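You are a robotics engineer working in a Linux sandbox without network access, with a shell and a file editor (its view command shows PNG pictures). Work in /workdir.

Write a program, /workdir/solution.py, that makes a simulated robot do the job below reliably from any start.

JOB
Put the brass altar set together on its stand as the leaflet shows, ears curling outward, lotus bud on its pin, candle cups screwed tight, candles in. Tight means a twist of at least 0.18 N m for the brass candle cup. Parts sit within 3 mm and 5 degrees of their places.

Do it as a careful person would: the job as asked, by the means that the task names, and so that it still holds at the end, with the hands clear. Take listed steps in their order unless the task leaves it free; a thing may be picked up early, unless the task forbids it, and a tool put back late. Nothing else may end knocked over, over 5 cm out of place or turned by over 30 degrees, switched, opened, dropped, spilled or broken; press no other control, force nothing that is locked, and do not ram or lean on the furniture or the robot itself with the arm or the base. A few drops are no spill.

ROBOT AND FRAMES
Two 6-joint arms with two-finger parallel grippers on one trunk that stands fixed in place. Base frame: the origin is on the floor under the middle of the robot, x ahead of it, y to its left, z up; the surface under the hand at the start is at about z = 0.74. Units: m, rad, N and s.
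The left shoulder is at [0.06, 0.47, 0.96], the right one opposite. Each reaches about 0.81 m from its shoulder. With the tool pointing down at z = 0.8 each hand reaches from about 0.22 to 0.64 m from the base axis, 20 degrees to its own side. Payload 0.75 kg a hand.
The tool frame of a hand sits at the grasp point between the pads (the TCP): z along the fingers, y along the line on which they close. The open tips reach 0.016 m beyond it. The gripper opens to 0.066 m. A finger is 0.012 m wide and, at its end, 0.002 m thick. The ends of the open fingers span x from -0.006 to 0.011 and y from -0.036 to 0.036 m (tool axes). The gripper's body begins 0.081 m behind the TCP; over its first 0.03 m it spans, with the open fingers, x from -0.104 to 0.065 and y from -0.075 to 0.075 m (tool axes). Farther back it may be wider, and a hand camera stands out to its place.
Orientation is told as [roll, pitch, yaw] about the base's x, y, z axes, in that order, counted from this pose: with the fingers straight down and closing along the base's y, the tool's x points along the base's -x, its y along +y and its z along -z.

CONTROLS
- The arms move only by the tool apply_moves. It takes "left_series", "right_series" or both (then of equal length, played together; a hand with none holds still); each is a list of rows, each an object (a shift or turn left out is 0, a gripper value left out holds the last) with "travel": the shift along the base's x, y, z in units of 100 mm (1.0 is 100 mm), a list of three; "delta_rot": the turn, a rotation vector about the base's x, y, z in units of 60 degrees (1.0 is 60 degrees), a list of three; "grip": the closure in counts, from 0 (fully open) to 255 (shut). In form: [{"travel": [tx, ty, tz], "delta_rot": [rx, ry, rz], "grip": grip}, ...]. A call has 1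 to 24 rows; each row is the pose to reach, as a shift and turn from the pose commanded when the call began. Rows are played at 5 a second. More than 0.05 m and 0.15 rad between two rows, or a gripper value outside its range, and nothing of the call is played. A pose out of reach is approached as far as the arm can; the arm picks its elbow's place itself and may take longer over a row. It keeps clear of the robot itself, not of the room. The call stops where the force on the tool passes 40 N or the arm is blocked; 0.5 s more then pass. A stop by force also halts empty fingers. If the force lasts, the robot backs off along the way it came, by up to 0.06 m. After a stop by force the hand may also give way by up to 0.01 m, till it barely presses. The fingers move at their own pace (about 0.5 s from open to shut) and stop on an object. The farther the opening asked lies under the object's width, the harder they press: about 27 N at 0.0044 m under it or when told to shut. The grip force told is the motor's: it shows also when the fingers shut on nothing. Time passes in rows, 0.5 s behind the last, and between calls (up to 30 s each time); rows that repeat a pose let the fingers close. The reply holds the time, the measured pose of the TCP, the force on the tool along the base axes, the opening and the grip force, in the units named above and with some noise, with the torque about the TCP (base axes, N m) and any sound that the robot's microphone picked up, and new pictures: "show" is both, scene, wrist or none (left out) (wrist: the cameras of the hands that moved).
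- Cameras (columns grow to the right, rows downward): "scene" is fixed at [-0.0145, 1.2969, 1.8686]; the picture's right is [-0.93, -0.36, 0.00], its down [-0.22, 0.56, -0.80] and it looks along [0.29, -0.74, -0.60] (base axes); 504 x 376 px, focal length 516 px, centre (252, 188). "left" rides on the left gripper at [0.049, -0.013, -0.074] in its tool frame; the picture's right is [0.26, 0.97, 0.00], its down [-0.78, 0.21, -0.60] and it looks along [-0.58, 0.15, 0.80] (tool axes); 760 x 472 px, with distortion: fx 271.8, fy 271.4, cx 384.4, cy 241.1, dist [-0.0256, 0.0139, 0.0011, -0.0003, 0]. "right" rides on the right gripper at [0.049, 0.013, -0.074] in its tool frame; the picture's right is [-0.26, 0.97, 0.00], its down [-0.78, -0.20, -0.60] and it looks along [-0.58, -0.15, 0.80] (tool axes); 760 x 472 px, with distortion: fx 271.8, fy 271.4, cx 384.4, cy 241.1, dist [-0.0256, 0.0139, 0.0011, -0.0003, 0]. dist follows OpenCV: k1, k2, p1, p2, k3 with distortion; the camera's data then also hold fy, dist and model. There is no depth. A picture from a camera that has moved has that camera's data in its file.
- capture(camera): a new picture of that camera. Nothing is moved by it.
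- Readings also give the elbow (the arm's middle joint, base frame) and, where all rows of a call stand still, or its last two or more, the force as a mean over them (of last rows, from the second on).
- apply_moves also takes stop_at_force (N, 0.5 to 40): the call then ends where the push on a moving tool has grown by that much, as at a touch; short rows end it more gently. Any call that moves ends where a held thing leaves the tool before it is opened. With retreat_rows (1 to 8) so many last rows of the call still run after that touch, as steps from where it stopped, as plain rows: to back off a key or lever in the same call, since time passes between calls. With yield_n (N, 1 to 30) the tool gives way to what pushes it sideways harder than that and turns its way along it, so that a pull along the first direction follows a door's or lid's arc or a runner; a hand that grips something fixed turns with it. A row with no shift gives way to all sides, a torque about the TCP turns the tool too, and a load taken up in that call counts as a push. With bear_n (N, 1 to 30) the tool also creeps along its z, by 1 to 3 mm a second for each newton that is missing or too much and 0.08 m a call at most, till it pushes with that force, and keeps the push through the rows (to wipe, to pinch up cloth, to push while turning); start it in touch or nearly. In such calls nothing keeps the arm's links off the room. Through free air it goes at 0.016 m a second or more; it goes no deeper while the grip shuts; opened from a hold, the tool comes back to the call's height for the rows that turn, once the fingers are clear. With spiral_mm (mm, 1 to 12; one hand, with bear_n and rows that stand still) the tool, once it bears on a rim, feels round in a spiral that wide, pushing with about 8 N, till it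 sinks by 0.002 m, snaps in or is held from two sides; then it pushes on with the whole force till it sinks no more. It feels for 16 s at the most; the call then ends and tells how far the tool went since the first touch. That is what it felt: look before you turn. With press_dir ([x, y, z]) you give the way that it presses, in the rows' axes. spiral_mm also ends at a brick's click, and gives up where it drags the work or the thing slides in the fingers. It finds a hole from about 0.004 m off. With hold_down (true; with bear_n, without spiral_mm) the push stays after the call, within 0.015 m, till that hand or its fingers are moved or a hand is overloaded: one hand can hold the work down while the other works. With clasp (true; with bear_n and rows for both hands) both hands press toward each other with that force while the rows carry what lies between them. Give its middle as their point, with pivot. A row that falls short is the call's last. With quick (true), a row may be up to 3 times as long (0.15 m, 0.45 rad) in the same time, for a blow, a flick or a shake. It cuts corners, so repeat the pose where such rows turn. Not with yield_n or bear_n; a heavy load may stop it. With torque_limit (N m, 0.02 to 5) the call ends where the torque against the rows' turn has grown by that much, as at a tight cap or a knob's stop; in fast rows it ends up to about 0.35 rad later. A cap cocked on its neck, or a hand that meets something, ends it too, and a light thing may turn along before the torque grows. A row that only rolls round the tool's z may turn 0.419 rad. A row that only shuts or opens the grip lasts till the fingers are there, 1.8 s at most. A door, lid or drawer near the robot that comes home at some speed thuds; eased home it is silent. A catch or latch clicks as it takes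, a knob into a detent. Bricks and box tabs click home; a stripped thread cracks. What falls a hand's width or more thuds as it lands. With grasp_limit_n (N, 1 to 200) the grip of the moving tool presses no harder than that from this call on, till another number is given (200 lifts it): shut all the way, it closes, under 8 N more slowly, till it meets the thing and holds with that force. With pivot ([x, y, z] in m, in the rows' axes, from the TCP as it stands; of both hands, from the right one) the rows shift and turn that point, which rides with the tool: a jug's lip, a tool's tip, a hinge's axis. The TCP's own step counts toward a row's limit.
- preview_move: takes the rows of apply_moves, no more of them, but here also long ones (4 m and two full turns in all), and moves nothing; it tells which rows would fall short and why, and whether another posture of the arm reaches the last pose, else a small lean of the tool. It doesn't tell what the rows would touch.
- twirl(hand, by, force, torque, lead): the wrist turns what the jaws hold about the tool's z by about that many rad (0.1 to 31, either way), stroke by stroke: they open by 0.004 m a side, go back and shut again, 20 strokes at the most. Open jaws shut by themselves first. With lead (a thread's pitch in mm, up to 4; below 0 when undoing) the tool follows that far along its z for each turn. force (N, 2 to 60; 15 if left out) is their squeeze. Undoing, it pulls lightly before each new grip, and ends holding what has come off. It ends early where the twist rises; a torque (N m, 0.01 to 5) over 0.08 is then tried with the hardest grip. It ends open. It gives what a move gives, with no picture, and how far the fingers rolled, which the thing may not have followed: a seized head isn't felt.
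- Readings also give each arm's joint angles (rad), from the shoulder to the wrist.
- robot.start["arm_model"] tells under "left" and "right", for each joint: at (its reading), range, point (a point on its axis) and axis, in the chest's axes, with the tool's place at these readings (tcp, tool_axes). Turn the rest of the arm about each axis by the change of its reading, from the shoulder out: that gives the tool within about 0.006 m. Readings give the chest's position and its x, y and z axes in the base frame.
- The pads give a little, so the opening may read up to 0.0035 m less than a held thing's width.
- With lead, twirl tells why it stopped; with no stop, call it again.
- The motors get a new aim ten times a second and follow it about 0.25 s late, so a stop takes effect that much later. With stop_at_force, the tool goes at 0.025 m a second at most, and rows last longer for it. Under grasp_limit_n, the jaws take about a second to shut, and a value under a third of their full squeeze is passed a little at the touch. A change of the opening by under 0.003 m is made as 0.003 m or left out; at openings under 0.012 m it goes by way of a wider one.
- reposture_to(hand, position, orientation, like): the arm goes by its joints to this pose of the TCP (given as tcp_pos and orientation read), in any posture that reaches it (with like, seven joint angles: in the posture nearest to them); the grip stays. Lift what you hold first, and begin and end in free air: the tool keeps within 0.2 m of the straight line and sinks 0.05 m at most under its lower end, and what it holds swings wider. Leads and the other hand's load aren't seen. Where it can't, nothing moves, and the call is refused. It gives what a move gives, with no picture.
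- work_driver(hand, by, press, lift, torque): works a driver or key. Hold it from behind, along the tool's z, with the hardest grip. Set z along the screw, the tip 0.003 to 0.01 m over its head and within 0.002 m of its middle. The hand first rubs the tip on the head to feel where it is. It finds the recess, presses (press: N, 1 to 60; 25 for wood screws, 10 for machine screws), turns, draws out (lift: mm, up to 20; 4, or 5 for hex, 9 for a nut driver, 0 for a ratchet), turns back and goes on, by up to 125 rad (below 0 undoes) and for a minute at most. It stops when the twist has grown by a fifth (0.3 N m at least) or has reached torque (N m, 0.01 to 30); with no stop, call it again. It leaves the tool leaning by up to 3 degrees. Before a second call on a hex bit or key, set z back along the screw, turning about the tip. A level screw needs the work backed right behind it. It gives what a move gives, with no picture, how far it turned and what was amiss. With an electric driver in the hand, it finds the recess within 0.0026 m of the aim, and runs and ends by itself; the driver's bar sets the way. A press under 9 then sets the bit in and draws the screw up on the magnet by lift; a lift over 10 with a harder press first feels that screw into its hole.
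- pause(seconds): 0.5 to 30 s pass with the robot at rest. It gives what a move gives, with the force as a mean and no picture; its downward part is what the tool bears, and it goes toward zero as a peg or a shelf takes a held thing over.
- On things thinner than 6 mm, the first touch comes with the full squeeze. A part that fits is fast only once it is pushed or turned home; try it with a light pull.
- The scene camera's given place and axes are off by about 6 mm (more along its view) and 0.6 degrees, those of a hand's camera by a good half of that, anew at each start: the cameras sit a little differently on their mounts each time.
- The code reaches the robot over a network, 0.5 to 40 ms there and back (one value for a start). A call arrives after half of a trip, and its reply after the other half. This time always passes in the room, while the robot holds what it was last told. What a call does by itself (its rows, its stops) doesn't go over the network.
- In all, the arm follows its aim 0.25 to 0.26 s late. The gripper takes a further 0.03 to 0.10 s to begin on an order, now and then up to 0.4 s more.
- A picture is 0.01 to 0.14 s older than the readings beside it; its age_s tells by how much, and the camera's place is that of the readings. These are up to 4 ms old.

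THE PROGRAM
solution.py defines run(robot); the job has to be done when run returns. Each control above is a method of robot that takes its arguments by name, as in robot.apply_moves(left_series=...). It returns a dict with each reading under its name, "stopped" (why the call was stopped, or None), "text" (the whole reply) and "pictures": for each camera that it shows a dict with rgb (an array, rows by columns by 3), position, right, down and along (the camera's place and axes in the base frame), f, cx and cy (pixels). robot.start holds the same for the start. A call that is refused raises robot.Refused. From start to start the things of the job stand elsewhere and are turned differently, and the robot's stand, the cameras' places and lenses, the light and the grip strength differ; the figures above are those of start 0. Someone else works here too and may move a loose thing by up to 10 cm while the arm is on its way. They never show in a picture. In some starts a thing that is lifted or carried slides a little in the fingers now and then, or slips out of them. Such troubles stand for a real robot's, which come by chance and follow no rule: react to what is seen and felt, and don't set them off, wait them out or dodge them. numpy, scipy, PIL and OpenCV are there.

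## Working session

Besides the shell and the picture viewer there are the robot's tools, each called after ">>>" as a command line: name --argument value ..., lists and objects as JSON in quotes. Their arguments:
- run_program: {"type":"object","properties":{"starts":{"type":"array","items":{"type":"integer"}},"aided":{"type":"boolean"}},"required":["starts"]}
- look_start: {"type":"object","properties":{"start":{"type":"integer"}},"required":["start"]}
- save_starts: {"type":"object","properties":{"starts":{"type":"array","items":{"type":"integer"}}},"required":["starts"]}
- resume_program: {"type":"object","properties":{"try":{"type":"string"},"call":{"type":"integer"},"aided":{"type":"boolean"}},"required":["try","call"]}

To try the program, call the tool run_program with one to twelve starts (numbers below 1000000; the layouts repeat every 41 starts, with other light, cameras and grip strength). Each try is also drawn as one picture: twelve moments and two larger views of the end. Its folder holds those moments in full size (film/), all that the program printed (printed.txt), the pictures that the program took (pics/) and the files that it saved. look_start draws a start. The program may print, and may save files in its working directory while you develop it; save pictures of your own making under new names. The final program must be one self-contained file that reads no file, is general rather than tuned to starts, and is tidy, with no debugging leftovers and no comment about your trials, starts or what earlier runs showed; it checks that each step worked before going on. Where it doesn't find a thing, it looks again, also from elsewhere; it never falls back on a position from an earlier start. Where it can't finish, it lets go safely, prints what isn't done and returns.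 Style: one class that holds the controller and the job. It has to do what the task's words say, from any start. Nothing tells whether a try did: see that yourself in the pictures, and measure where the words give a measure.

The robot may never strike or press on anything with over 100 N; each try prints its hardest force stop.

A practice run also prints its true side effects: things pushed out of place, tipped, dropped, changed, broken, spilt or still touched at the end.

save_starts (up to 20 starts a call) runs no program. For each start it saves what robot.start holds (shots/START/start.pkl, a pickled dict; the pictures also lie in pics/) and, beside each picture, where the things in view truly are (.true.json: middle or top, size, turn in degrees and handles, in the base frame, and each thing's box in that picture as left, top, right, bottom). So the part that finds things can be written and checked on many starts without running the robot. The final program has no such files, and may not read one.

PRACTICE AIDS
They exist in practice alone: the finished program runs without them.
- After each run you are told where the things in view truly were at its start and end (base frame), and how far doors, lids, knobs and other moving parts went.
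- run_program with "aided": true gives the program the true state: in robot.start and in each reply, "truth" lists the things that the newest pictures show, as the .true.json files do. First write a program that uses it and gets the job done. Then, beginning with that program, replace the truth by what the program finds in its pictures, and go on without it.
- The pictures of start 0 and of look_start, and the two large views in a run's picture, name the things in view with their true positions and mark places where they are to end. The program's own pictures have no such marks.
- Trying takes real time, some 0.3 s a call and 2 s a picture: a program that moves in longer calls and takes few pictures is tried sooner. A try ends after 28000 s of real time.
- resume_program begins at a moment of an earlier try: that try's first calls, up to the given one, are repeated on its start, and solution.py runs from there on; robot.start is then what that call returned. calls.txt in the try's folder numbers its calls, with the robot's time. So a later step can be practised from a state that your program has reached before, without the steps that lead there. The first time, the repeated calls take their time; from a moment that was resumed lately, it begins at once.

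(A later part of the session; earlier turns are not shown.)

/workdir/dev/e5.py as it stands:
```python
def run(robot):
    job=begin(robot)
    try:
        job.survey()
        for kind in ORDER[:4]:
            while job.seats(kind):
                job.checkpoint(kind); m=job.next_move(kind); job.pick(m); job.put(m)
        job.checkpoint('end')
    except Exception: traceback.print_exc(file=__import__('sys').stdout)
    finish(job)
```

View /workdir/dev/v/a.png

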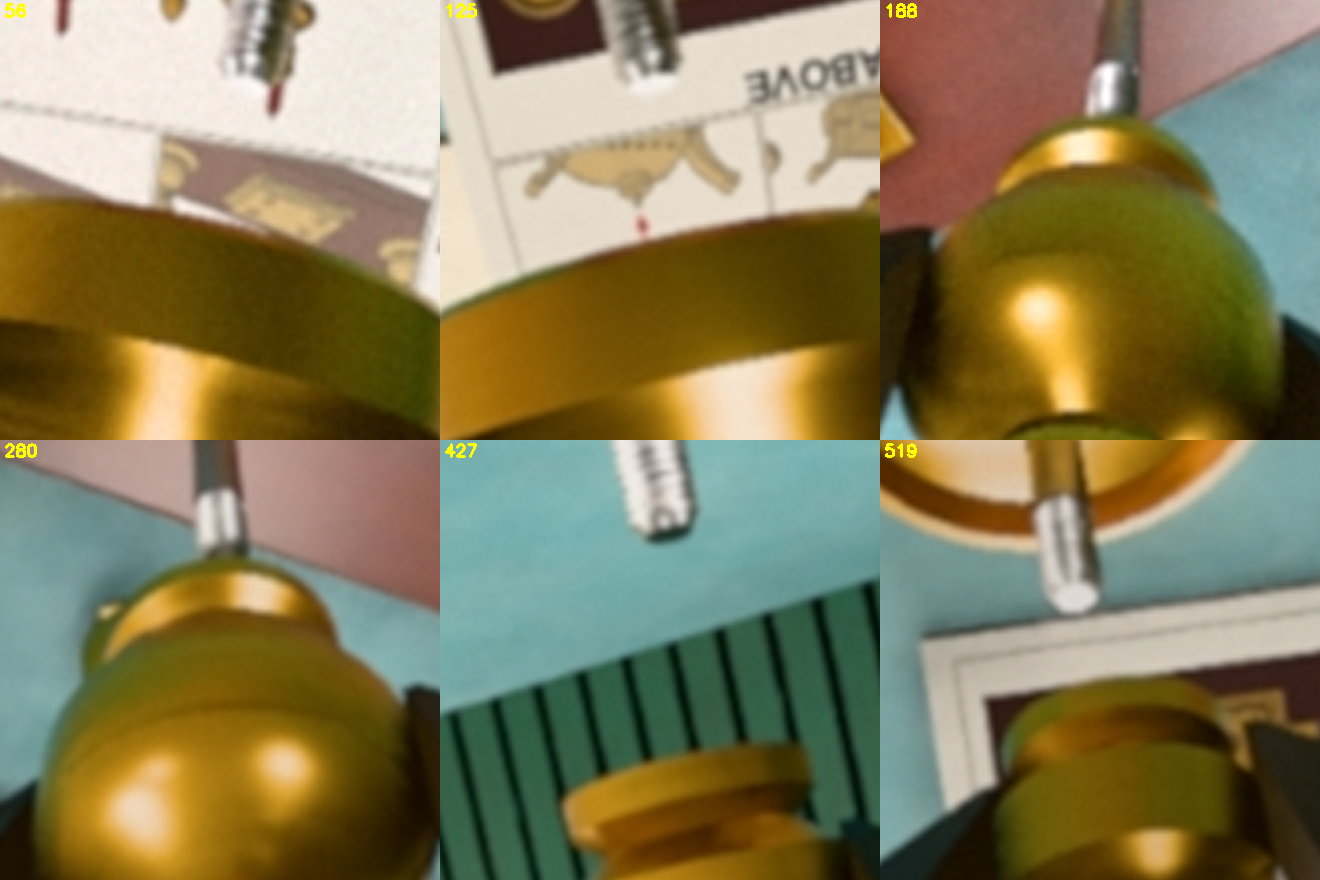

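```bash
cd /workdir && wc -l src/* dev/overlay.py dev/e5.py && cat build.sh && cat src/a_head.py
```

```text
  161 src/a_head.py
  131 src/b_shapes.py
  266 src/c_vision.py
  120 src/d_grasps.py
  122 src/e_estimate.py
  132 src/f_find.py
  149 src/g_plan.py
   86 src/h_motion.py
  110 src/i_work.py
   73 dev/overlay.py
   10 dev/e5.py
 1360 total
#!/bin/bash
cd /workdir
if [ -z "$1" ]; then cat src/[a-z]_*.py > solution.py; else cat src/[a-z]_*.py dev/overlay.py dev/$1.py > solution.py; fi
python3 -m pyflakes solution.py 2>/dev/null | head; python3 -c "import ast;ast.parse(open('/workdir/solution.py').read())"; wc -l solution.py
"""Puts the brass altar set together on its stand with two soft arms and their hand cameras."""
import itertools
from types import SimpleNamespace as Record

import cv2
import numpy as np
from numpy.linalg import inv, norm
from scipy.linalg import block_diag
from scipy.optimize import linear_sum_assignment
from scipy.spatial import ConvexHull
from scipy.spatial.transform import Rotation

MM = 0.001
DEG = np.pi / 180
TABLE = 0.74
UP = np.array([0.0, 0.0, 1.0])


# ---------------------------------------------------------------- rigid frames

def frame(place=(0, 0, 0), axes=np.eye(3)):
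    """Homogeneous frames from places and axes; both may be stacks."""
    place, axes = np.asarray(place, float), np.asarray(axes, float)
    pose = np.zeros(np.broadcast_shapes(place.shape[:-1], axes.shape[:-2]) + (4, 4))
    pose[..., :3, :3], pose[..., :3, 3], pose[..., 3, 3] = axes, place, 1
    return pose


def turn(vector):
    return Rotation.from_rotvec(np.reshape(vector, (-1, 3))).as_matrix().reshape(np.shape(vector) + (3,))


def euler(order, *angles):
    """Axes after turns about the named axes, each taken along by the turns before it."""
    axes = np.eye(3)
    for name, angle in zip(order, angles):
        cross, angle = np.cross(np.eye(3), np.eye(3)['XYZ'.index(name)]), np.asarray(angle)[..., None, None]
        axes = axes @ (np.eye(3) + np.sin(angle) * cross + (1 - np.cos(angle)) * (cross @ cross))
    return axes


def upright(x, y, z, yaw=0.0):
    return frame(np.stack(np.broadcast_arrays(x, y, z), -1), euler('Z', yaw))


def pointing(tilt, heading, roll=0.0):
    """Tool axes with the fingers tilted from straight down toward a heading."""
    return euler('ZYZ', heading, np.pi - tilt, roll)


def carry(pose, points):
    return np.asarray(points) @ pose[..., :3, :3].swapaxes(-1, -2) + pose[..., None, :3, 3]


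def shifted(pose, shift):
    return frame(pose[..., :3, 3] + shift, pose[..., :3, :3])


def nudged(pose, step):
    """The pose after a shift and a turn about its own origin, both in the outer axes."""
    return frame(pose[..., :3, 3] + step[..., :3], turn(step[..., 3:]) @ pose[..., :3, :3])


def gap(goal, pose):
    """The step that nudges pose onto goal."""
    rotation = Rotation.from_matrix(goal[..., :3, :3] @ pose[..., :3, :3].swapaxes(-1, -2))
    return np.concatenate([goal[..., :3, 3] - pose[..., :3, 3], rotation.as_rotvec()], -1)


def wrap(angle):
    return (angle + np.pi) % (2 * np.pi) - np.pi


# ---------------------------------------------------------------- arm kinematics

def make_arm(side, start):
    """Link lengths, joint senses and ranges of one arm, taken from the robot's own description."""
    model = start['arm_model'][side]
    index = [i for i, axis in enumerate(model['axis']) if norm(axis) > 0.5]
    points, axes = np.array(model['point'])[index], np.array(model['axis'])[index]
    upper, fore, hand = points[2] - points[1], points[4] - points[2], model['tcp'] - points[4]
    sense = np.sign([axes[0, 2], 1, 1, axes[3] @ fore, 1, axes[5] @ hand])
    outward = np.cross(axes[1], UP)
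    return Record(
        side=side, index=index, sense=sense, shoulder=points[1] + start['chest position'],
        upper=norm(upper), fore=norm(fore), hand=norm(hand),
        crank=np.arctan2(upper @ outward, upper[2]) - model['at'][index[1]],
        limits=np.sort(np.array(model['range'])[index] * sense[:, None]).T)


def forward(arm, q):
    """Tool poses for joint angles: waist, shoulder, elbow, forearm roll, wrist pitch, wrist roll."""
    waist, shoulder, elbow, *wrist = np.moveaxis(q, -1, 0)
    fore = euler('ZY', waist, shoulder + elbow)
    axes = fore @ euler('ZYZ', *wrist)
    upper = euler('ZY', waist, shoulder + arm.crank)
    return frame(arm.shoulder + arm.upper * upper[..., 2] + arm.fore * fore[..., 2] + arm.hand * axes[..., 2], axes)


def inverse(arm, pose, near=np.zeros(6)):
    """Joint angles for tool poses, the wrist on the branch nearer to `near`; the elbow is straight out of reach."""
    x, y, z = np.moveaxis(pose[..., :3, 3] - arm.hand * pose[..., :3, 2] - arm.shoulder, -1, 0)
    span = np.sqrt(x * x + y * y + z * z)
    bend = np.arccos(np.clip((span ** 2 - arm.upper ** 2 - arm.fore ** 2) / (2 * arm.upper * arm.fore), -1, 1))
    lean = np.arccos(z / span) - np.arctan2(arm.fore * np.sin(bend), arm.upper + arm.fore * np.cos(bend))
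    waist = np.arctan2(y, x)
    m = euler('ZY', waist, lean + bend).swapaxes(-1, -2) @ pose[..., :3, :3]
    roll = np.arctan2(m[..., 1, 2], m[..., 0, 2])
    twist = wrap(np.arctan2(m[..., 1, 0] - m[..., 0, 1], m[..., 0, 0] + m[..., 1, 1]) - roll)
    flip = abs(wrap(roll - near[..., 3])) > np.pi / 2
    pitch = np.arccos(np.clip(m[..., 2, 2], -1, 1)) * (1 - 2 * flip)
    return np.stack([waist, lean - arm.crank, bend + arm.crank,
                     wrap(roll + np.pi * flip), pitch, wrap(twist + np.pi * flip)], -1)


def wrist_loads(q):
    """Smoothed sense of the hand's weight on the three wrist joints, which takes up their play."""
    fore = euler('ZY', q[..., 0], q[..., 1] + q[..., 2])
    pitch = (fore @ euler('ZY', q[..., 3], 0))[..., 1]
    axes = fore @ euler('ZYZ', q[..., 3], q[..., 4], q[..., 5])
    moment = np.cross(axes @ HAND_WEIGHT, -UP)
    loads = np.stack([(moment * axis).sum(-1) for axis in (fore[..., 2], pitch, axes[..., 2])], -1)
    return np.tanh(loads / 0.03)


HAND_WEIGHT = 7.8 * np.array([-0.01, 0.0, 0.09])
JOINTS, BASE, PLAY, SLACK = slice(0, 6), slice(6, 12), slice(12, 15), slice(15, 21)
ARM_DOUBT = np.r_[np.array([1.5, 1, 1, 3, 3, 3.5]) * DEG, np.array([5, 5, 2]) * MM, [0.4 * DEG] * 3,
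                  [0.6 * DEG] * 3, [0.8 * MM] * 3, [0.25 * DEG] * 3]
LAGS = np.array([[0, -0.9, -0.4, 0, 0, 0], [0.2, 0.6, 0.45, 0.3, 0.3, 0.3]]).T * DEG  # each joint's sag and friction
LAG_DOUBT = np.array([[0.1, 0.8, 0.6, 0.35, 0.5, 0.2], [0.08, 0.22, 0.17, 0.12, 0.12, 0.12]]).T * DEG


def joint_errors(errors, q):
    return errors[JOINTS] + np.concatenate([0 * q[..., :3], errors[PLAY] * wrist_loads(q)], -1)


def base_error(arm, errors):
    return nudged(frame(arm.shoulder), errors[BASE]) @ frame(-arm.shoulder)


def true_pose(arm, q, errors=None):
    """Where the tool really is at joint readings q."""
    errors = arm.errors if errors is None else errors
    return nudged(base_error(arm, errors) @ forward(arm, q + joint_errors(errors, q)), errors[SLACK])


def joints_for(arm, pose, near=np.zeros(6)):
    """The joint readings at which the tool really has this pose."""
    q = inverse(arm, inv(base_error(arm, arm.errors)) @ nudged(pose, -arm.errors[SLACK]), near)
    return q - joint_errors(arm.errors, q - arm.errors[JOINTS])


def read_arm(arm, reply):
    """Joint readings, refined by the finer reading of the tool's pose, and that pose."""
    q = np.array(reply[arm.side + '_joint angles'])[arm.index] * arm.sense
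    pose = frame(reply[arm.side + '_tcp_pos'], euler('ZYX', *reply[arm.side + '_orientation'][::-1]) @ pointing(0, 0))
    weight = np.array([1, 1, 1, 0.1, 0.1, 0.1]) * 10
    here = forward(arm, q)
    slope = gap(forward(arm, q + 1e-5 * np.eye(6)), here).T / 1e-5 * weight[:, None]
    return q + np.linalg.solve(slope.T @ slope + np.eye(6), slope.T @ (gap(pose, here) * weight)), pose
```

```bash
cd /workdir && cat src/b_shapes.py src/d_grasps.py
```

```text
# ---------------------------------------------------------------- shapes of the parts (mm, origin under the middle)

TURNED = {  # convex pieces as (radius, height) outlines, and the radii of the circles on the top face
    'bell': ([[(22.5, 0), (22.5, 9), (16.7, 17.7), (8.1, 26.1)], [(8, 25.6), (11, 26.8), (11, 30)]], [3.1]),
    'vase': ([[(11.5, 0), (11.5, 2.8), (9, 5.3)], [(9, 5.3), (14.4, 15), (16.3, 22), (16.3, 29), (13.9, 33), (7.2, 38.3)],
              [(7.2, 38.3), (11, 42), (11, 45)]], [3.1]),
    'pan': ([[(10, 0), (28.8, 7.4), (28.8, 14.5)]], [26.7, 9.2, 3.1]),
    'neck': ([[(10, 0), (10, 2.3), (7.1, 5.4)], [(7.1, 5.4), (11.8, 7.8), (11.8, 15.5), (7.2, 19)],
              [(7.2, 19), (10.4, 21), (10.4, 24)]], [3.1]),
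    'cup': ([[(12, 0), (13.3, 1.5), (13.3, 28)], [(13.3, 28), (15.6, 33), (15.6, 34)]], [8]),
    'bud': ([[(10, 0), (10, 1), (7.5, 3.4)],
             [(7.5, 3.4), (11.7, 8.2), (12.9, 16), (11.4, 24), (5.6, 32), (0.6, 37)]], []),
    'candle': ([[(6.5, 0), (6.5, 57.4), (3, 63)]], []),
}
ROD_SPAN, ROD_TOP, FOOT_TOP, PLATE_TOP = 135, 161, 36, 38.8
SOCKET_SPAN, SOCKET_TOP, POT_TOP = 48.5, 62, 74
SLOTS, CANDLE_HOLES, CANDLE_SEAT, HOLDER_TOP = (12, 67.7), (-38, -82), 4, 20
THREADED = ('bell', 'vase', 'pan', 'neck')
EAR_OUTER = [(-5.3, 0), (-3.6, 12.2), (2.9, 24.4), (12, 32.9), (22, 38.9)]
EAR_INNER = [(5.3, 0), (7.4, 12.1), (12.6, 23.8), (18.7, 29.5), (23.8, 34.3)]
SIGNS = list(itertools.product((-1, 1), repeat=2))


def ring(radius, z, x=0, y=0, count=28):
    angles = np.arange(count) * 2 * np.pi / count
    return np.c_[x + radius * np.cos(angles), y + radius * np.sin(angles), np.full(count, float(z))]


def lathe(outline, x=0, y=0, count=28):
    return np.vstack([ring(radius, z, x, y, count) for radius, z in outline])


def oblong(a, b, z, x=0, y=0):
    return np.array([[x - a, y - b, z], [x + a, y - b, z], [x + a, y + b, z], [x - a, y + b, z]], float)


def block(levels, x=0, bevel=0):
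    """A stack of oblongs, each (half length, half width, height)."""
    cuts = [(0, bevel), (bevel, 0)] if bevel else [(0, 0)]
    return np.vstack([oblong(a - i, b - j, z, x) for a, b, z in levels for i, j in cuts])


def prism(points, half_width):
    return np.array([[x, y, z] for x, z in points for y in (-half_width, half_width)], float)


def make_shape(solids, marks=(), rim_only=False):
    """Edges, faces and bounding primitives of a union of convex solids, with flat loops drawn on it."""
    solids = [np.asarray(solid, float) * MM for solid in solids]
    planes, ends, normals = [], [], []
    for solid in solids:
        hull = ConvexHull(solid)
        planes.append(hull.equations[np.unique(hull.equations.round(5), axis=0, return_index=True)[1]])
        face, corner = np.nonzero(hull.neighbors > np.arange(len(hull.neighbors))[:, None])
        sides = hull.equations[np.c_[face, hull.neighbors[face, corner]], :3]
        bent = (sides[:, 0] * sides[:, 1]).sum(1) < 0.9999
        ends.append(solid[hull.simplices[face[:, None], (corner[:, None] + [1, 2]) % 3]][bent])
        normals.append(sides[bent])
    sharp = [(sides[:, 0] * sides[:, 1]).sum(1) < 0.82 for sides in normals]
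    for loop in marks:
        ends.append(np.stack([loop, np.roll(loop, -1, 0)], 1) * MM)
        normals.append(np.tile(UP, (len(loop), 2, 1)))
        sharp.append(np.ones(len(loop), bool))
    low, high = np.array([s.min(0) for s in solids]), np.array([s.max(0) for s in solids])
    centres, halves, middle = (low + high) / 2, (high - low) / 2, (low.min(0) + high.max(0)) / 2
    turned = [norm((s - c)[:, :2], axis=1).max() < 1.01 * h[:2].min() for s, c, h in zip(solids, centres, halves)]
    corners = np.vstack(solids)
    return Record(solids=solids, corners=corners, planes=np.vstack(planes),
                  first=np.cumsum([0] + [len(p) for p in planes[:-1]]), ends=np.vstack(ends),
                  normals=np.vstack(normals), sharp=np.concatenate(sharp), rim_only=rim_only,
                  centres=centres, halves=halves, rounding=halves[:, 0] * turned,
                  middle=middle, radius=norm(corners - middle, axis=1).max())


def make_shapes():
    shapes = {}
    for kind, (pieces, circles) in TURNED.items():
        top = pieces[-1][-1][1]
        shapes[kind] = make_shape([lathe(piece, count=36) for piece in pieces], [ring(r, top) for r in circles])
    rods = (-ROD_SPAN, ROD_SPAN)
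    shapes['stand'] = make_shape(
        [block([(182.9, 63, 7.7), (183.8, 63.9, 9.7), (183.8, 63.9, 22.2), (183.4, 63.5, 23.7), (182.3, 62.4, 24.8),
                (180.8, 60.9, 25.2)], bevel=1.5),
         block([(50.7, 38, 25.2), (50.7, 38, 28.5)]), block([(46, 32, 28.5), (46, 32, PLATE_TOP)])]
        + [lathe([(34, 25.2), (34, 29.7), (26.2, FOOT_TOP)], x, count=40) for x in rods]
        + [lathe([(2.9, FOOT_TOP), (2.9, ROD_TOP)], x, count=16) for x in rods],
        [ring(5.6, PLATE_TOP, 28 * i, 16 * j, 16) for i, j in SIGNS])
    shapes['holder'] = make_shape([block([(100, 22, 0), (100, 22, 20)])], [oblong(4, 7.2, 20, x) for x in SLOTS])
    shapes['pot'] = make_shape(
        [block([(40, 26, 48.7), (40, 26, POT_TOP)]), block([(37, 19.7, 25.8), (40.3, 28.3, 35.8), (40.3, 28.3, 48.7)], bevel=4)]
        + [block([(9.5, 10.6, 44.9), (9.5, 10.6, SOCKET_TOP)], 47.6 * i) for i in (-1, 1)]
        + [lathe([(3.6, 0), (7.3, 25.8)], 28 * i, 16 * j, 12) for i, j in SIGNS],
        [oblong(36.1, 22.4, POT_TOP)] + [oblong(4.45, 6.6, SOCKET_TOP, SOCKET_SPAN * i) for i in (-1, 1)])
    shapes['lid'] = make_shape(
        [block([(34.4, 20, 0), (34.4, 20, 6.5)]),
         np.vstack([block([(39.3, 27.1, 6.5), (39.3, 27.1, 10.1)], bevel=4.8),
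                    block([(33.1, 20.4, 20.2), (11.1, 11.3, 30.4)], bevel=2)]),
         lathe([(10.7, 28.4), (10.7, 39.4)]), lathe([(3, 39.4), (3, 47.7), (1.5, 50)], count=12)])
    shapes['ear'] = make_shape(
        [block([(2.5, 4.9, -14.5), (3.8, 6.2, -11.7), (3.8, 6.2, 0)]), prism(ring(4.8, 0, 25.9, 38.4, 16)[:, :2], 8)]
        + [prism(EAR_OUTER[i:i + 2] + EAR_INNER[i:i + 2], 8) for i in range(4)], rim_only=True)
    return shapes


def finger_solids(opening):
    """Blade, heel and root of both fingers in tool axes; their inner faces close in toward the tips."""
    def slab(points):
        return np.array([[x, opening / MM / 2 + 0.099 * (15 - z) + side * thick, z]
                         for x, z, thick in points for side in (0, 1)])
    blade = slab([(-2.6, 15.3, 1.8), (7.1, 15.3, 1.8), (16.1, -30.5, 17.6), (19.5, -44, 19.7), (-26.9, -51.6, 20)])
    heel = slab([(x, z, 19.7) for x, z, _ in ring(9.6, 0, 16.5, -50, 16)])
    root = slab([(-26.9, -51.6, 19.7), (16.9, -51.6, 19.7), (16.9, -81, 21), (-22.4, -81, 21)])
    return [solid * [1, side, 1] for solid in (blade, heel, root) for side in (1, -1)]


def distance_to(shape, points):
    """Distance of points, given in the shape's axes, from the boxes and cylinders round its pieces."""
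    beyond = abs(points[..., None, :] - shape.centres) - shape.halves
    flat = np.maximum(beyond[..., :2] + shape.rounding[:, None], 0)
    side = np.hypot(flat[..., 0], flat[..., 1]) - shape.rounding
    return np.hypot(np.maximum(side, 0), np.maximum(beyond[..., 2], 0)).min(-1)


def rests(kind):
    """The poses, but for their place, in which a part is laid out on the table."""
    if kind == 'ear':
        ways = frame(8 * MM * UP, euler('X', np.array([90, -90]) * DEG))
        return (upright(0, 0, TABLE, np.arange(0, 360, 12) * DEG)[:, None] @ ways).reshape(-1, 4, 4)
    return upright(0, 0, TABLE, np.arange(0, 180, 180 if kind in TURNED else 6 if kind == 'holder' else 12) * DEG)


# ---------------------------------------------------------------- grasps and the room that a hand needs

ORDER = ('bell', 'vase', 'pan', 'neck', 'cup', 'pot', 'ear', 'lid', 'bud', 'candle')
STACK = {'bell': 36, 'vase': 66, 'pan': 111, 'neck': 126, 'cup': 150}
POT_SEAT, LID_RIM, KNOB_TOP, PIN_TOP, EAR_PEG, CUP_TOP, CUP_DEPTH = 28, 6.5, 39.4, 50, 14.5, 34, 16
ROUND_GRIPS = {  # height of the TCP over the part's foot and the part's width (mm), and the squeeze (N)
    'bell': (21, 46, 200), 'vase': (33, 34, 200), 'pan': (21.5, 58, 200), 'neck': (21, 24, 200), 'cup': (22, 31, 200),
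    'bud': (24, 27, 200), 'candle': (50, 13, 14), 'lid': (51, 22, 200)}
BACK_OFF, LIFT, HOVER = 55 * MM, 45 * MM, 20 * MM
UNFIT, RELAY_COST = 100.0, 7.0
PARK = np.array([0, -15, 100, 0, 75, 0]) * DEG
TOUR = (  # the left tool's place, tilt, inward heading and roll for each picture of the table; mirrored for the right
    (0.37, 0.17, 1, -20, -20, -10), (0.33, 0.24, 1, -15, 30, 0), (0.39, 0.28, 1, -25, 40, -10),
    (0.35, 0.21, 1, -25, 80, -10), (0.48, 0.27, 1, -20, 70, 10), (0.48, 0.25, 1, -25, 90, -30),
    (0.44, 0.40, 1, -15, 60, -30), (0.40, 0.28, 1.02, 25, 55, 0))
IN_HAND = np.array([1.5 * MM, 0.6 * MM, 1.5 * MM, 2 * DEG, 4 * DEG, 2 * DEG])
SEARCH = np.array([(0, 0), (0, 0), (1.5, 0), (-1.5, 0), (0, 1.5), (0, -1.5), (2, 2), (-2, -2), (2, -2), (-2, 2)]) * MM


def pad_grasp(point, closing, approach, pad=(2, 0, 9.5)):
    """The tool pose that lays a point of the pads, given in mm, on a point of a part."""
    axes = np.c_[np.cross(closing, approach), closing, approach]
    return frame((point - axes @ pad) * MM, axes)


def make_grasps(kind):
    """Tool poses in the part's frame, with the part's width, the squeeze and a dislike for each."""
    grasps = []
    if kind in ROUND_GRIPS:
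        height, width, squeeze = ROUND_GRIPS[kind]
        tilts = np.array([0, 12, 22, 30, 37, 44, 51, 58] + [68, 78] * (kind == 'candle')) * DEG
        for tilt, heading in itertools.product(tilts, np.arange(0, 180, 15 if kind == 'lid' else 180) * DEG):
            ahead = 7 * np.sin(tilt) - 2 * np.cos(tilt)
            pose = upright(0, 0, 0, heading) @ frame(np.array([-ahead, 0, height]) * MM, pointing(tilt, 0))
            grasps.append((pose, width, squeeze, (tilt - 40 * DEG) ** 2))
    elif kind == 'pot':
        for tilt in np.arange(-40, 41, 10) * DEG:
            _, closing, approach = pointing(tilt, 0).T
            grasps.append((pad_grasp(np.array([0, 0, 57]), closing, approach, (2, 0, 12)), 55, 200, tilt ** 2))
        for tilt, side in itertools.product(np.arange(0, 41, 10) * DEG, (-1, 1)):
            _, closing, approach = pointing(tilt, side * np.pi / 2).T
            point = np.array([46.6, side * 10 * np.sin(tilt), 55 + 7 * np.sin(tilt)])
            grasps.append((pad_grasp(point, closing, approach, (2, 0, 12)), 21, 200, 2.5))
    else:
        normal, along, side = euler('Y', 26 * DEG)[:, 0], euler('Y', 26 * DEG)[:, 2], np.array([0, 1, 0])
        for sign, angle in itertools.product((-1, 1), np.arange(-105, 106, 15) * DEG):
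            approach = np.sin(angle) * side - np.cos(angle) * along
            inset = np.sign(angle) * 4.5 * abs(np.sin(2 * angle))
            grasps.append((pad_grasp(np.array([4.8, -inset, 18.1]), sign * normal, approach), 11, 200, 0.3))
            if abs(angle) < 70 * DEG:
                approach = pointing(angle, 0)[:, 2]
                grasps.append((pad_grasp(np.array([4.8, 0, 18.1]), sign * side, approach), 16, 200, 0.3 * angle ** 2))
    poses, widths, squeezes, dislikes = map(np.array, zip(*grasps))
    yaws = np.arange(0, 360, 7.5 if kind in TURNED else 360 if kind == 'ear' else 180) * DEG
    return Record(poses=poses, widths=widths * MM, squeezes=squeezes, dislikes=dislikes, turns=upright(0, 0, 0, yaws))


def hand_spheres():
    """Spheres that fill the shut hand: centres, radii, and the side to which each moves as the hand opens."""
    spheres = []
    for z, side in itertools.product((14.5, 10, 5, 0, -7, -15, -25, -37, -51, -68), (-1, 1)):
        radius = min(1.2 + 0.17 * (15 - z), 10)
        low, high = max(-4 - 0.34 * (15 - z), -27) + radius, min(9 + 0.22 * (15 - z), 25) - radius
        spheres += [(x, side * (radius + 0.099 * (15 - z)), z, radius, side) for x in np.linspace(low, high, 3)]
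    spheres += [(0, y, -98, 24, 0) for y in (-56, -28, 0, 28, 56)]
    spheres += [(x, y, z, radius, 0) for y in (-12, 12)
                for x, z, radius in ((48, -92, 24), (24, -100, 24), (-40, -112, 25), (-80, -113, 28))]
    spheres += [(0, 0, z, 45, 0) for z in (-135, -170, -205)]
    spheres = np.array(spheres, float)
    return Record(centres=spheres[:, :3] * MM, radii=spheres[:, 3] * MM, sides=spheres[:, 4])


HAND = hand_spheres()


def arm_spheres(arm, q, openings):
    """Centres and radii of spheres on the hand and the forearm."""
    tools = true_pose(arm, q)
    centres = HAND.centres + np.multiply.outer(np.multiply.outer(openings, HAND.sides), [0, 0.5, 0])
    wrist = tools[..., :3, 3] - arm.hand * tools[..., :3, 2]
    fore = euler('ZY', q[..., 0], q[..., 1] + q[..., 2])[..., 2]
    forearm = wrist[..., None, :] - fore[..., None, :] * np.array([0.05, 0.1, 0.16])[:, None]
    return np.concatenate([carry(tools, centres), forearm], -2), np.r_[HAND.radii, [0.04] * 3]


def clearances(centres, radii, obstacles, far=0.03):
    """For each obstacle, the least distance of each set of spheres from it, up to `far`."""
    gaps = []
    for shape, pose in obstacles:
        points = (centres - pose[:3, 3]) @ pose[:3, :3]
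        low, high = shape.corners.min(0), shape.corners.max(0)
        near = (abs(points - (low + high) / 2) < (high - low) / 2 + radii[:, None] + far).all(-1)
        distance = np.full(near.shape, np.inf)
        distance[near] = distance_to(shape, points[near])
        gaps.append(np.minimum((distance - radii).min(-1), far))
    return np.array(gaps)


def strain(arm, q):
    """How awkward joint paths (paths, waypoints, joints) are for straight moves; UNFIT where they can't be done."""
    bend, pitch = q[..., 2] - arm.crank, abs(q[..., 4])
    margin = np.minimum(q - arm.limits[0], arm.limits[1] - q).min(-1)
    unfit = ((bend < 16 * DEG) | (bend > 150 * DEG) | (pitch < 12 * DEG) | (margin < 1.2 * DEG)).any(-1)
    unfit |= (abs(np.diff(q[..., 3], axis=-1)) > 50 * DEG).any(-1)
    cost = (np.maximum(50 * DEG - bend, 0) / (25 * DEG)) ** 2 + (np.maximum(bend - 120 * DEG, 0) / (20 * DEG)) ** 2
    cost += (np.maximum(30 * DEG - pitch, 0) / (14 * DEG)) ** 2 + 0.1 * (q[..., 3] ** 2 + q[..., 5] ** 2)
    cost += (np.maximum(8 * DEG - margin, 0) / (7 * DEG)) ** 2
    return np.where(unfit, UNFIT, cost.max(-1))


def handling_path(tools, away, rise):
    """The waypoints of a grasp or a release: along `away` while empty, straight up and down while loaded."""
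    empty = [shifted(tools, share * BACK_OFF * away) for share in (1, 0.45, 0)]
    return np.stack(empty + [shifted(tools, share * rise * UP) for share in (0.3, 0.65, 1)], -3)


def open_for(width):
    return np.minimum(width + 16 * MM, 0.066)
```

```bash
cd /workdir && cat src/c_vision.py
```

```text
# ---------------------------------------------------------------- pictures

def camera_pose(picture):
    axes = np.array([picture['right'], picture['down'], picture['along']], float).T
    return frame(picture['position'], Rotation.from_matrix(axes).as_matrix())


def make_view(picture):
    """A picture with its lens, its log colours, their slopes, and how much warmer than the table each pixel is."""
    logs = cv2.GaussianBlur(np.log(picture['rgb'].astype(np.float32) + 25), (0, 0), 0.7)
    warmth = logs[..., 0] - logs[..., 2]
    table = np.median(np.append(warmth[(warmth < -0.03) & (logs[..., 1] > np.log(100))], -0.25))
    colours = logs * 3 ** 0.5 + logs.mean(2, keepdims=True) * (3 ** -0.5 - 3 ** 0.5)
    soft = cv2.GaussianBlur(colours, (0, 0), 0.8)
    return Record(rgb=picture['rgb'], colours=colours, foreground=np.clip((warmth - float(table) - 0.15) / 0.35, 0, 1),
                  slopes=[cv2.Sobel(soft, cv2.CV_32F, i, 1 - i, scale=0.25) for i in (1, 0)],
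                  focal=np.array([picture['f'], picture.get('fy', picture['f'])]),
                  centre=np.array([picture['cx'], picture['cy']]), lens=np.array(picture.get('dist', np.zeros(5))),
                  free=np.ones(warmth.shape, np.float32))


def pixels(view, points):
    """Pixels of points given in the camera's axes; points far outside the field of view stay outside."""
    flat = points[..., :2] / np.maximum(points[..., 2:], 1e-3)
    x, y = flat[..., 0], flat[..., 1]
    k1, k2, p1, p2, _ = view.lens
    square = np.minimum(x * x + y * y, 4)
    gain = 1 + k1 * square + k2 * square ** 2 + np.clip(2 * p1 * y + 2 * p2 * x, -0.1, 0.1)
    return np.stack([x * gain + p2 * square, y * gain + p1 * square], -1) * view.focal + view.centre


def project(view, points):
    return pixels(view, (points - view.pose[:3, 3]) @ view.pose[:3, :3])


def sample(image, spots):
    """Bilinear samples at a 2-D array of pixels; zero outside the picture."""
    return cv2.remap(image, np.clip(spots, -9, 9999).astype(np.float32), None, cv2.INTER_LINEAR)


def silhouette(view, solids, pose):
    """The pixels that convex solids cover."""
    covered = np.zeros(view.free.shape, np.uint8)
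    for solid in solids:
        points = carry(inv(view.pose) @ pose, solid)
        front, back = points[points[:, 2] >= 0.004], points[points[:, 2] < 0.004]
        if len(front):
            share = (front[:, None, 2:] - 0.004) / (front[:, None, 2:] - back[:, 2:])
            points = np.vstack([front, (front[:, None] + share * (back - front[:, None])).reshape(-1, 3)])
            points = points / points[:, 2:]
            loop = points[cv2.convexHull(points[:, :2].astype(np.float32), returnPoints=False)[:, 0]]
            loop = np.linspace(loop, np.roll(loop, -1, 0), 12, endpoint=False, axis=1).reshape(-1, 3)
            cv2.fillPoly(covered, [(np.clip(pixels(view, loop), -2e4, 2e4) * 16).astype(np.int32)], 1, shift=4)
    return covered


def hidden(shape, points, eye):
    """Which points the shape hides from the eye, all in the shape's axes."""
    here = points @ shape.planes[:, :3].T + shape.planes[:, 3]
    there = shape.planes[:, :3] @ eye + shape.planes[:, 3]
    with np.errstate(divide='ignore', invalid='ignore'):
        share = here / (here - there)
    enter = np.maximum.reduceat(np.where(here > 0, np.where(there > 0, 2, share), 0), shape.first, axis=1)
    leave = np.minimum.reduceat(np.where((here <= 0) & (there > 0), share, 1), shape.first, axis=1)
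    return (enter < leave).any(1)


def outline(view, shape, pose, others=(), spacing=3.0, rim_only=False):
    """Evenly spaced points on the visible edges of a shape, with their pixels and outward normals."""
    eye = carry(inv(pose), view.pose[None, :3, 3])[0]
    facing = ((eye - shape.ends[:, :1]) * shape.normals).sum(2) > 0
    limb = facing[:, 0] != facing[:, 1]
    rim_only = rim_only or shape.rim_only
    edges = np.nonzero(limb if rim_only else limb | (facing[:, 0] & shape.sharp))[0]
    start, along = shape.ends[edges, 0], shape.ends[edges, 1] - shape.ends[edges, 0]
    sight = start + along / 2 - eye
    counts = norm(np.cross(along, sight), axis=1) / np.maximum((sight ** 2).sum(1), 9e-4) * view.focal[0] / spacing
    marks = np.arange(0.5, counts.sum() - 1e-6)
    i = np.searchsorted(np.cumsum(counts), marks)
    points = start[i] + along[i] * (1 - (np.cumsum(counts)[i] - marks) / counts[i])[:, None]
    outward = shape.normals[edges[i]].sum(1)
    outward /= norm(outward, axis=1)[:, None] + 1e-9
    across = np.cross(along[i], points - eye)
    across *= (np.where((across * outward).sum(1) < 0, -1, 1) / (norm(across, axis=1) + 1e-12))[:, None]
    spots = project(view, carry(pose, points))
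    keep = sample(view.free, spots[None])[0] > 0.99 if len(i) else np.zeros(0, bool)
    keep[keep] = ~hidden(shape, (points + 2e-4 * outward)[keep], eye)
    if rim_only:
        keep[keep] = ~hidden(shape, (eye + 3 * (points + 3e-4 * across - eye))[keep], eye)
    for other, place in others:
        relative = inv(place) @ pose
        origin = carry(relative, eye[None])[0]
        ends = carry(relative, points + 2e-4 * outward)
        rays = ends - origin
        share = np.clip((rays @ (other.middle - origin)) / (rays * rays).sum(1), 0, 1)
        near = keep & (norm(origin + share[:, None] * rays - other.middle, axis=1) < other.radius)
        if near.any():
            keep[near] = ~hidden(other, ends[near], origin)
    points, spots = points[keep], spots[keep]
    tangent = project(view, carry(pose, points + 1e-3 * along[i][keep])) - spots
    normals = tangent[:, ::-1] * [1, -1] / (norm(tangent, axis=1)[:, None] + 1e-12)
    side = ((project(view, carry(pose, points + 1e-4 * across[keep])) - spots) * normals).sum(1)
    return Record(points=points, spots=spots, normals=normals * np.where(side < 0, -1, 1)[:, None],
                  limb=limb[edges[i]][keep], share=keep.mean() if len(keep) else 0.0)


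def edges_near(view, line, reach):
    """Offsets and strengths of the colour steps along each normal of an outline."""
    steps = np.arange(-reach, reach + 0.01, 0.5)
    normals = line.normals[:, None]
    spots, tangents = line.spots[:, None] + steps[:, None] * normals, normals[..., ::-1] * [-1, 1]
    change = sum(sample(view.colours, spots + 0.7 * normals + k * tangents)
                 - sample(view.colours, spots - 0.7 * normals + k * tangents) for k in (-1, 0, 1)) / 3
    size = norm(change, axis=2) * (sample(view.free, spots) > 0.99)
    before, at, after = size[:, :-2], size[:, 1:-1], size[:, 2:]
    peak = (at >= before) & (at > after) & (before > 0) & (after > 0)
    fine = np.clip((before - after) / np.minimum(before - 2 * at + after, -1e-6), -1, 1) / 4
    return steps[1:-1] + fine, peak * (at ** 2 / (at ** 2 + 0.15 ** 2)) ** 2


def pull(edges, at, width):
    """How far, and how surely, the picture's edges pull outline points that have moved by `at`."""
    offsets, strengths = edges
    offsets = offsets - at[:, None]
    weights = strengths * np.exp(-0.5 * (offsets / width) ** 2)
    total = weights.sum(1)
    return (weights * offsets).sum(1) / (total + 1e-9), total / (total + 0.25)


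def pixel_slopes(view, pose, line):
    """Pixel shift along each normal for a step of the thing (shift, and turn about its origin)."""
    axes, levers = view.pose[:3, :3], line.points @ pose[:3, :3].T
    points = (pose[:3, 3] + levers - view.pose[:3, 3]) @ axes
    flat = line.normals * view.focal / points[:, 2:]
    shift = np.c_[flat, -(flat * points[:, :2]).sum(1) / points[:, 2]] @ axes.T
    return np.c_[shift, np.cross(levers, shift)]


def lever(offset):
    """Turns a step about one point into the same step about a point that lies `offset` from it."""
    matrix = np.eye(6)
    matrix[:3, 3:] = np.cross(np.eye(3), offset).T
    return matrix


def contrast(view, line, poses, depth=2.0):
    """For each pose: summed foreground inside less outside the outline, and the number of points seen."""
    spots = project(view, carry(poses, line.points))
    seen = sample(view.free, spots)
    step = sample(view.foreground, spots - depth * line.normals) - sample(view.foreground, spots + depth * line.normals)
    return (step * seen).sum(1), seen.sum(1)


def edginess(view, line, poses):
    """For each pose: summed strength of the colour steps across the outline, and the number of points seen."""
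    spots = project(view, carry(poses, line.points))
    seen = sample(view.free, spots)
    x, y = (sample(slope, spots) for slope in view.slopes)
    nx, ny = line.normals[:, :1], line.normals[:, 1:]
    across, along = ((x * nx + y * ny) ** 2).sum(2), ((y * nx - x * ny) ** 2).sum(2)
    return (np.maximum(across - 2 * along, 0) / (across + 0.15 ** 2) * seen).sum(1), seen.sum(1)


def match(views, shape, poses, others=(), measures=(contrast, edginess), spacing=4.0):
    """How well the pictures show the shape at each of some nearby poses (0 to 1), and on how many points."""
    base = poses[norm(poses[:, :3, 3] - poses[:, :3, 3].mean(0), axis=1).argmin()]
    score, count = np.zeros(len(poses)), np.zeros(len(poses))
    for measure in measures:
        total, count = np.zeros(len(poses)), np.zeros(len(poses))
        for view in views:
            line = outline(view, shape, base, others, spacing, rim_only=measure is contrast)
            if len(line.points) >= 6:
                value, seen = measure(view, line, poses)
                total, count = total + value, count + seen
        score += total / (count + 8) / len(measures)
    return score, count


def lattice(*ranges):
    """All combinations of evenly spaced values; each range is (half extent, step)."""
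    axes = [np.arange(-round(extent / step), round(extent / step) + 1) * step for extent, step in ranges]
    return np.stack(np.meshgrid(*axes, indexing='ij'), -1).reshape(-1, len(axes))


def seek(view, shape, pose, spread, others):
    """The step, within what the covariance `spread` allows, that brings an outline near the picture's edges."""
    random, stiffness = np.random.default_rng(0), inv(spread)
    step, cloud = np.zeros(6), spread
    size = shape.halves.max(0).min() * view.focal[0] / norm(carry(pose, shape.middle[None])[0] - view.pose[:3, 3])
    for _ in range(9):
        line = outline(view, shape, nudged(pose, step), others, spacing=4 + size / 8)
        if len(line.points) < 8:
            break
        slopes = pixel_slopes(view, nudged(pose, step), line)
        blur = np.sqrt(((slopes @ cloud) * slopes).sum(1).mean())
        if blur < 1.2:
            break
        rim = outline(view, shape, nudged(pose, step), others, spacing=4 + size / 8, rim_only=True)
        steps = step + 1.3 * random.standard_normal((500, 6)) @ np.linalg.cholesky(cloud).T
        poses = nudged(pose, steps)
        score = edginess(view, line, poses)[0] / len(line.points) - 0.004 * ((steps @ stiffness) * steps).sum(1)
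        if len(rim.points):
            score += contrast(view, rim, poses, np.clip(blur / 2, 2, 2 + size / 2))[0] / (len(rim.points) + 10)
        best = steps[np.argsort(-score)[:25]]
        step = best[:4].mean(0)
        cloud = (best - step).T @ (best - step) / len(best) + 0.03 * cloud
    return step


def fit(view, shape, pose, spread, others=()):
    """Aligns a shape with a picture: the step, the information gained, and the share of its edges that show."""
    stiffness, step = inv(spread), seek(view, shape, pose, spread, others)
    for width in (2.0, 1.2, 0.9):
        moved, before = nudged(pose, step), step
        line = outline(view, shape, moved, others, spacing=2.5)
        if len(line.points) < 12:
            return Record(step=np.zeros(6), information=np.zeros((6, 6)), support=0.0, count=0, surprise=0.0, share=0.0)
        edges, slopes = edges_near(view, line, np.ceil(3 * width)), pixel_slopes(view, moved, line)
        for _ in range(3):
            offsets, weights = pull(edges, slopes @ (step - before), width)
            weighted = slopes.T * weights / (3 * width ** 2)
            step = step + np.linalg.solve(weighted @ slopes + stiffness, weighted @ offsets - stiffness @ step)
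    return Record(step=step, information=weighted @ slopes, support=(weights * (abs(offsets) < 1)).mean(),
                  count=len(weights), surprise=np.sqrt(step @ stiffness @ step), share=line.share)


GRID = 2.5 * MM
GROUND = np.stack(np.meshgrid(np.arange(0.12, 0.86, GRID), np.arange(-0.76, 0.76, GRID), [0.0], indexing='ij'), -1)[:, :, 0]


def occupancy(views, height):
    """A map of the table that is high where all views show foreground at this height, and low where one doesn't."""
    points, total, weight = GROUND + height * UP, 0, 0
    for view in views:
        spots = project(view, points)
        seen = sample(view.unexplained, spots) * np.minimum(0.3 / norm(points - view.pose[:3, 3], axis=2), 1) ** 2
        total, weight = total + seen * sample(view.foreground, spots), weight + seen
    return (((total + 0.03) / (weight + 0.06)) ** 2).astype(np.float32)


def footprint(shape, axes):
    """A filter that answers to the shape's outline from above, with free table round it."""
    half = int((shape.radius + norm(shape.middle)) / GRID) + 8
    inside = np.zeros((2 * half + 1, 2 * half + 1), np.uint8)
    for solid in shape.solids:
        cells = ((solid @ axes.T)[:, 1::-1] / GRID + half) * 16
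        cv2.fillConvexPoly(inside, cv2.convexHull(cells.astype(np.int32)), 1, shift=4)
    around = cv2.dilate(inside, cv2.getStructuringElement(cv2.MORPH_ELLIPSE, (11, 11))) - inside
    return (inside / inside.sum() - around / around.sum()).astype(np.float32)


def clearest(views, point, count=7):
    """The views that show a point from nearest by."""
    worth = [sample(view.free, project(view, point + lattice(*[(0.012, 0.012)] * 3))[None]).mean()
             / norm(point - view.pose[:3, 3]) for view in views]
    return [views[i] for i in np.argsort(worth)[::-1][:count] if worth[i] > 0]


def bore_shows(views, shape, pose):
    """How much darker than the face round it the middle of a part's top is (0 to 1)."""
    points = carry(pose, np.vstack([ring(1.2, 0, count=4), ring(6.5, 0, count=8)]) * MM + shape.corners[:, 2].max() * UP)
    spots = [project(view, points)[None] for view in views]
    shades = [sample(view.colours, at)[0].sum(1) for view, at in zip(views, spots) if sample(view.free, at).min() > 0.99]
    return np.median([np.clip(np.median(shade[4:]) - shade[:4].min(), 0, 1) for shade in shades]) if shades else 0.5
```

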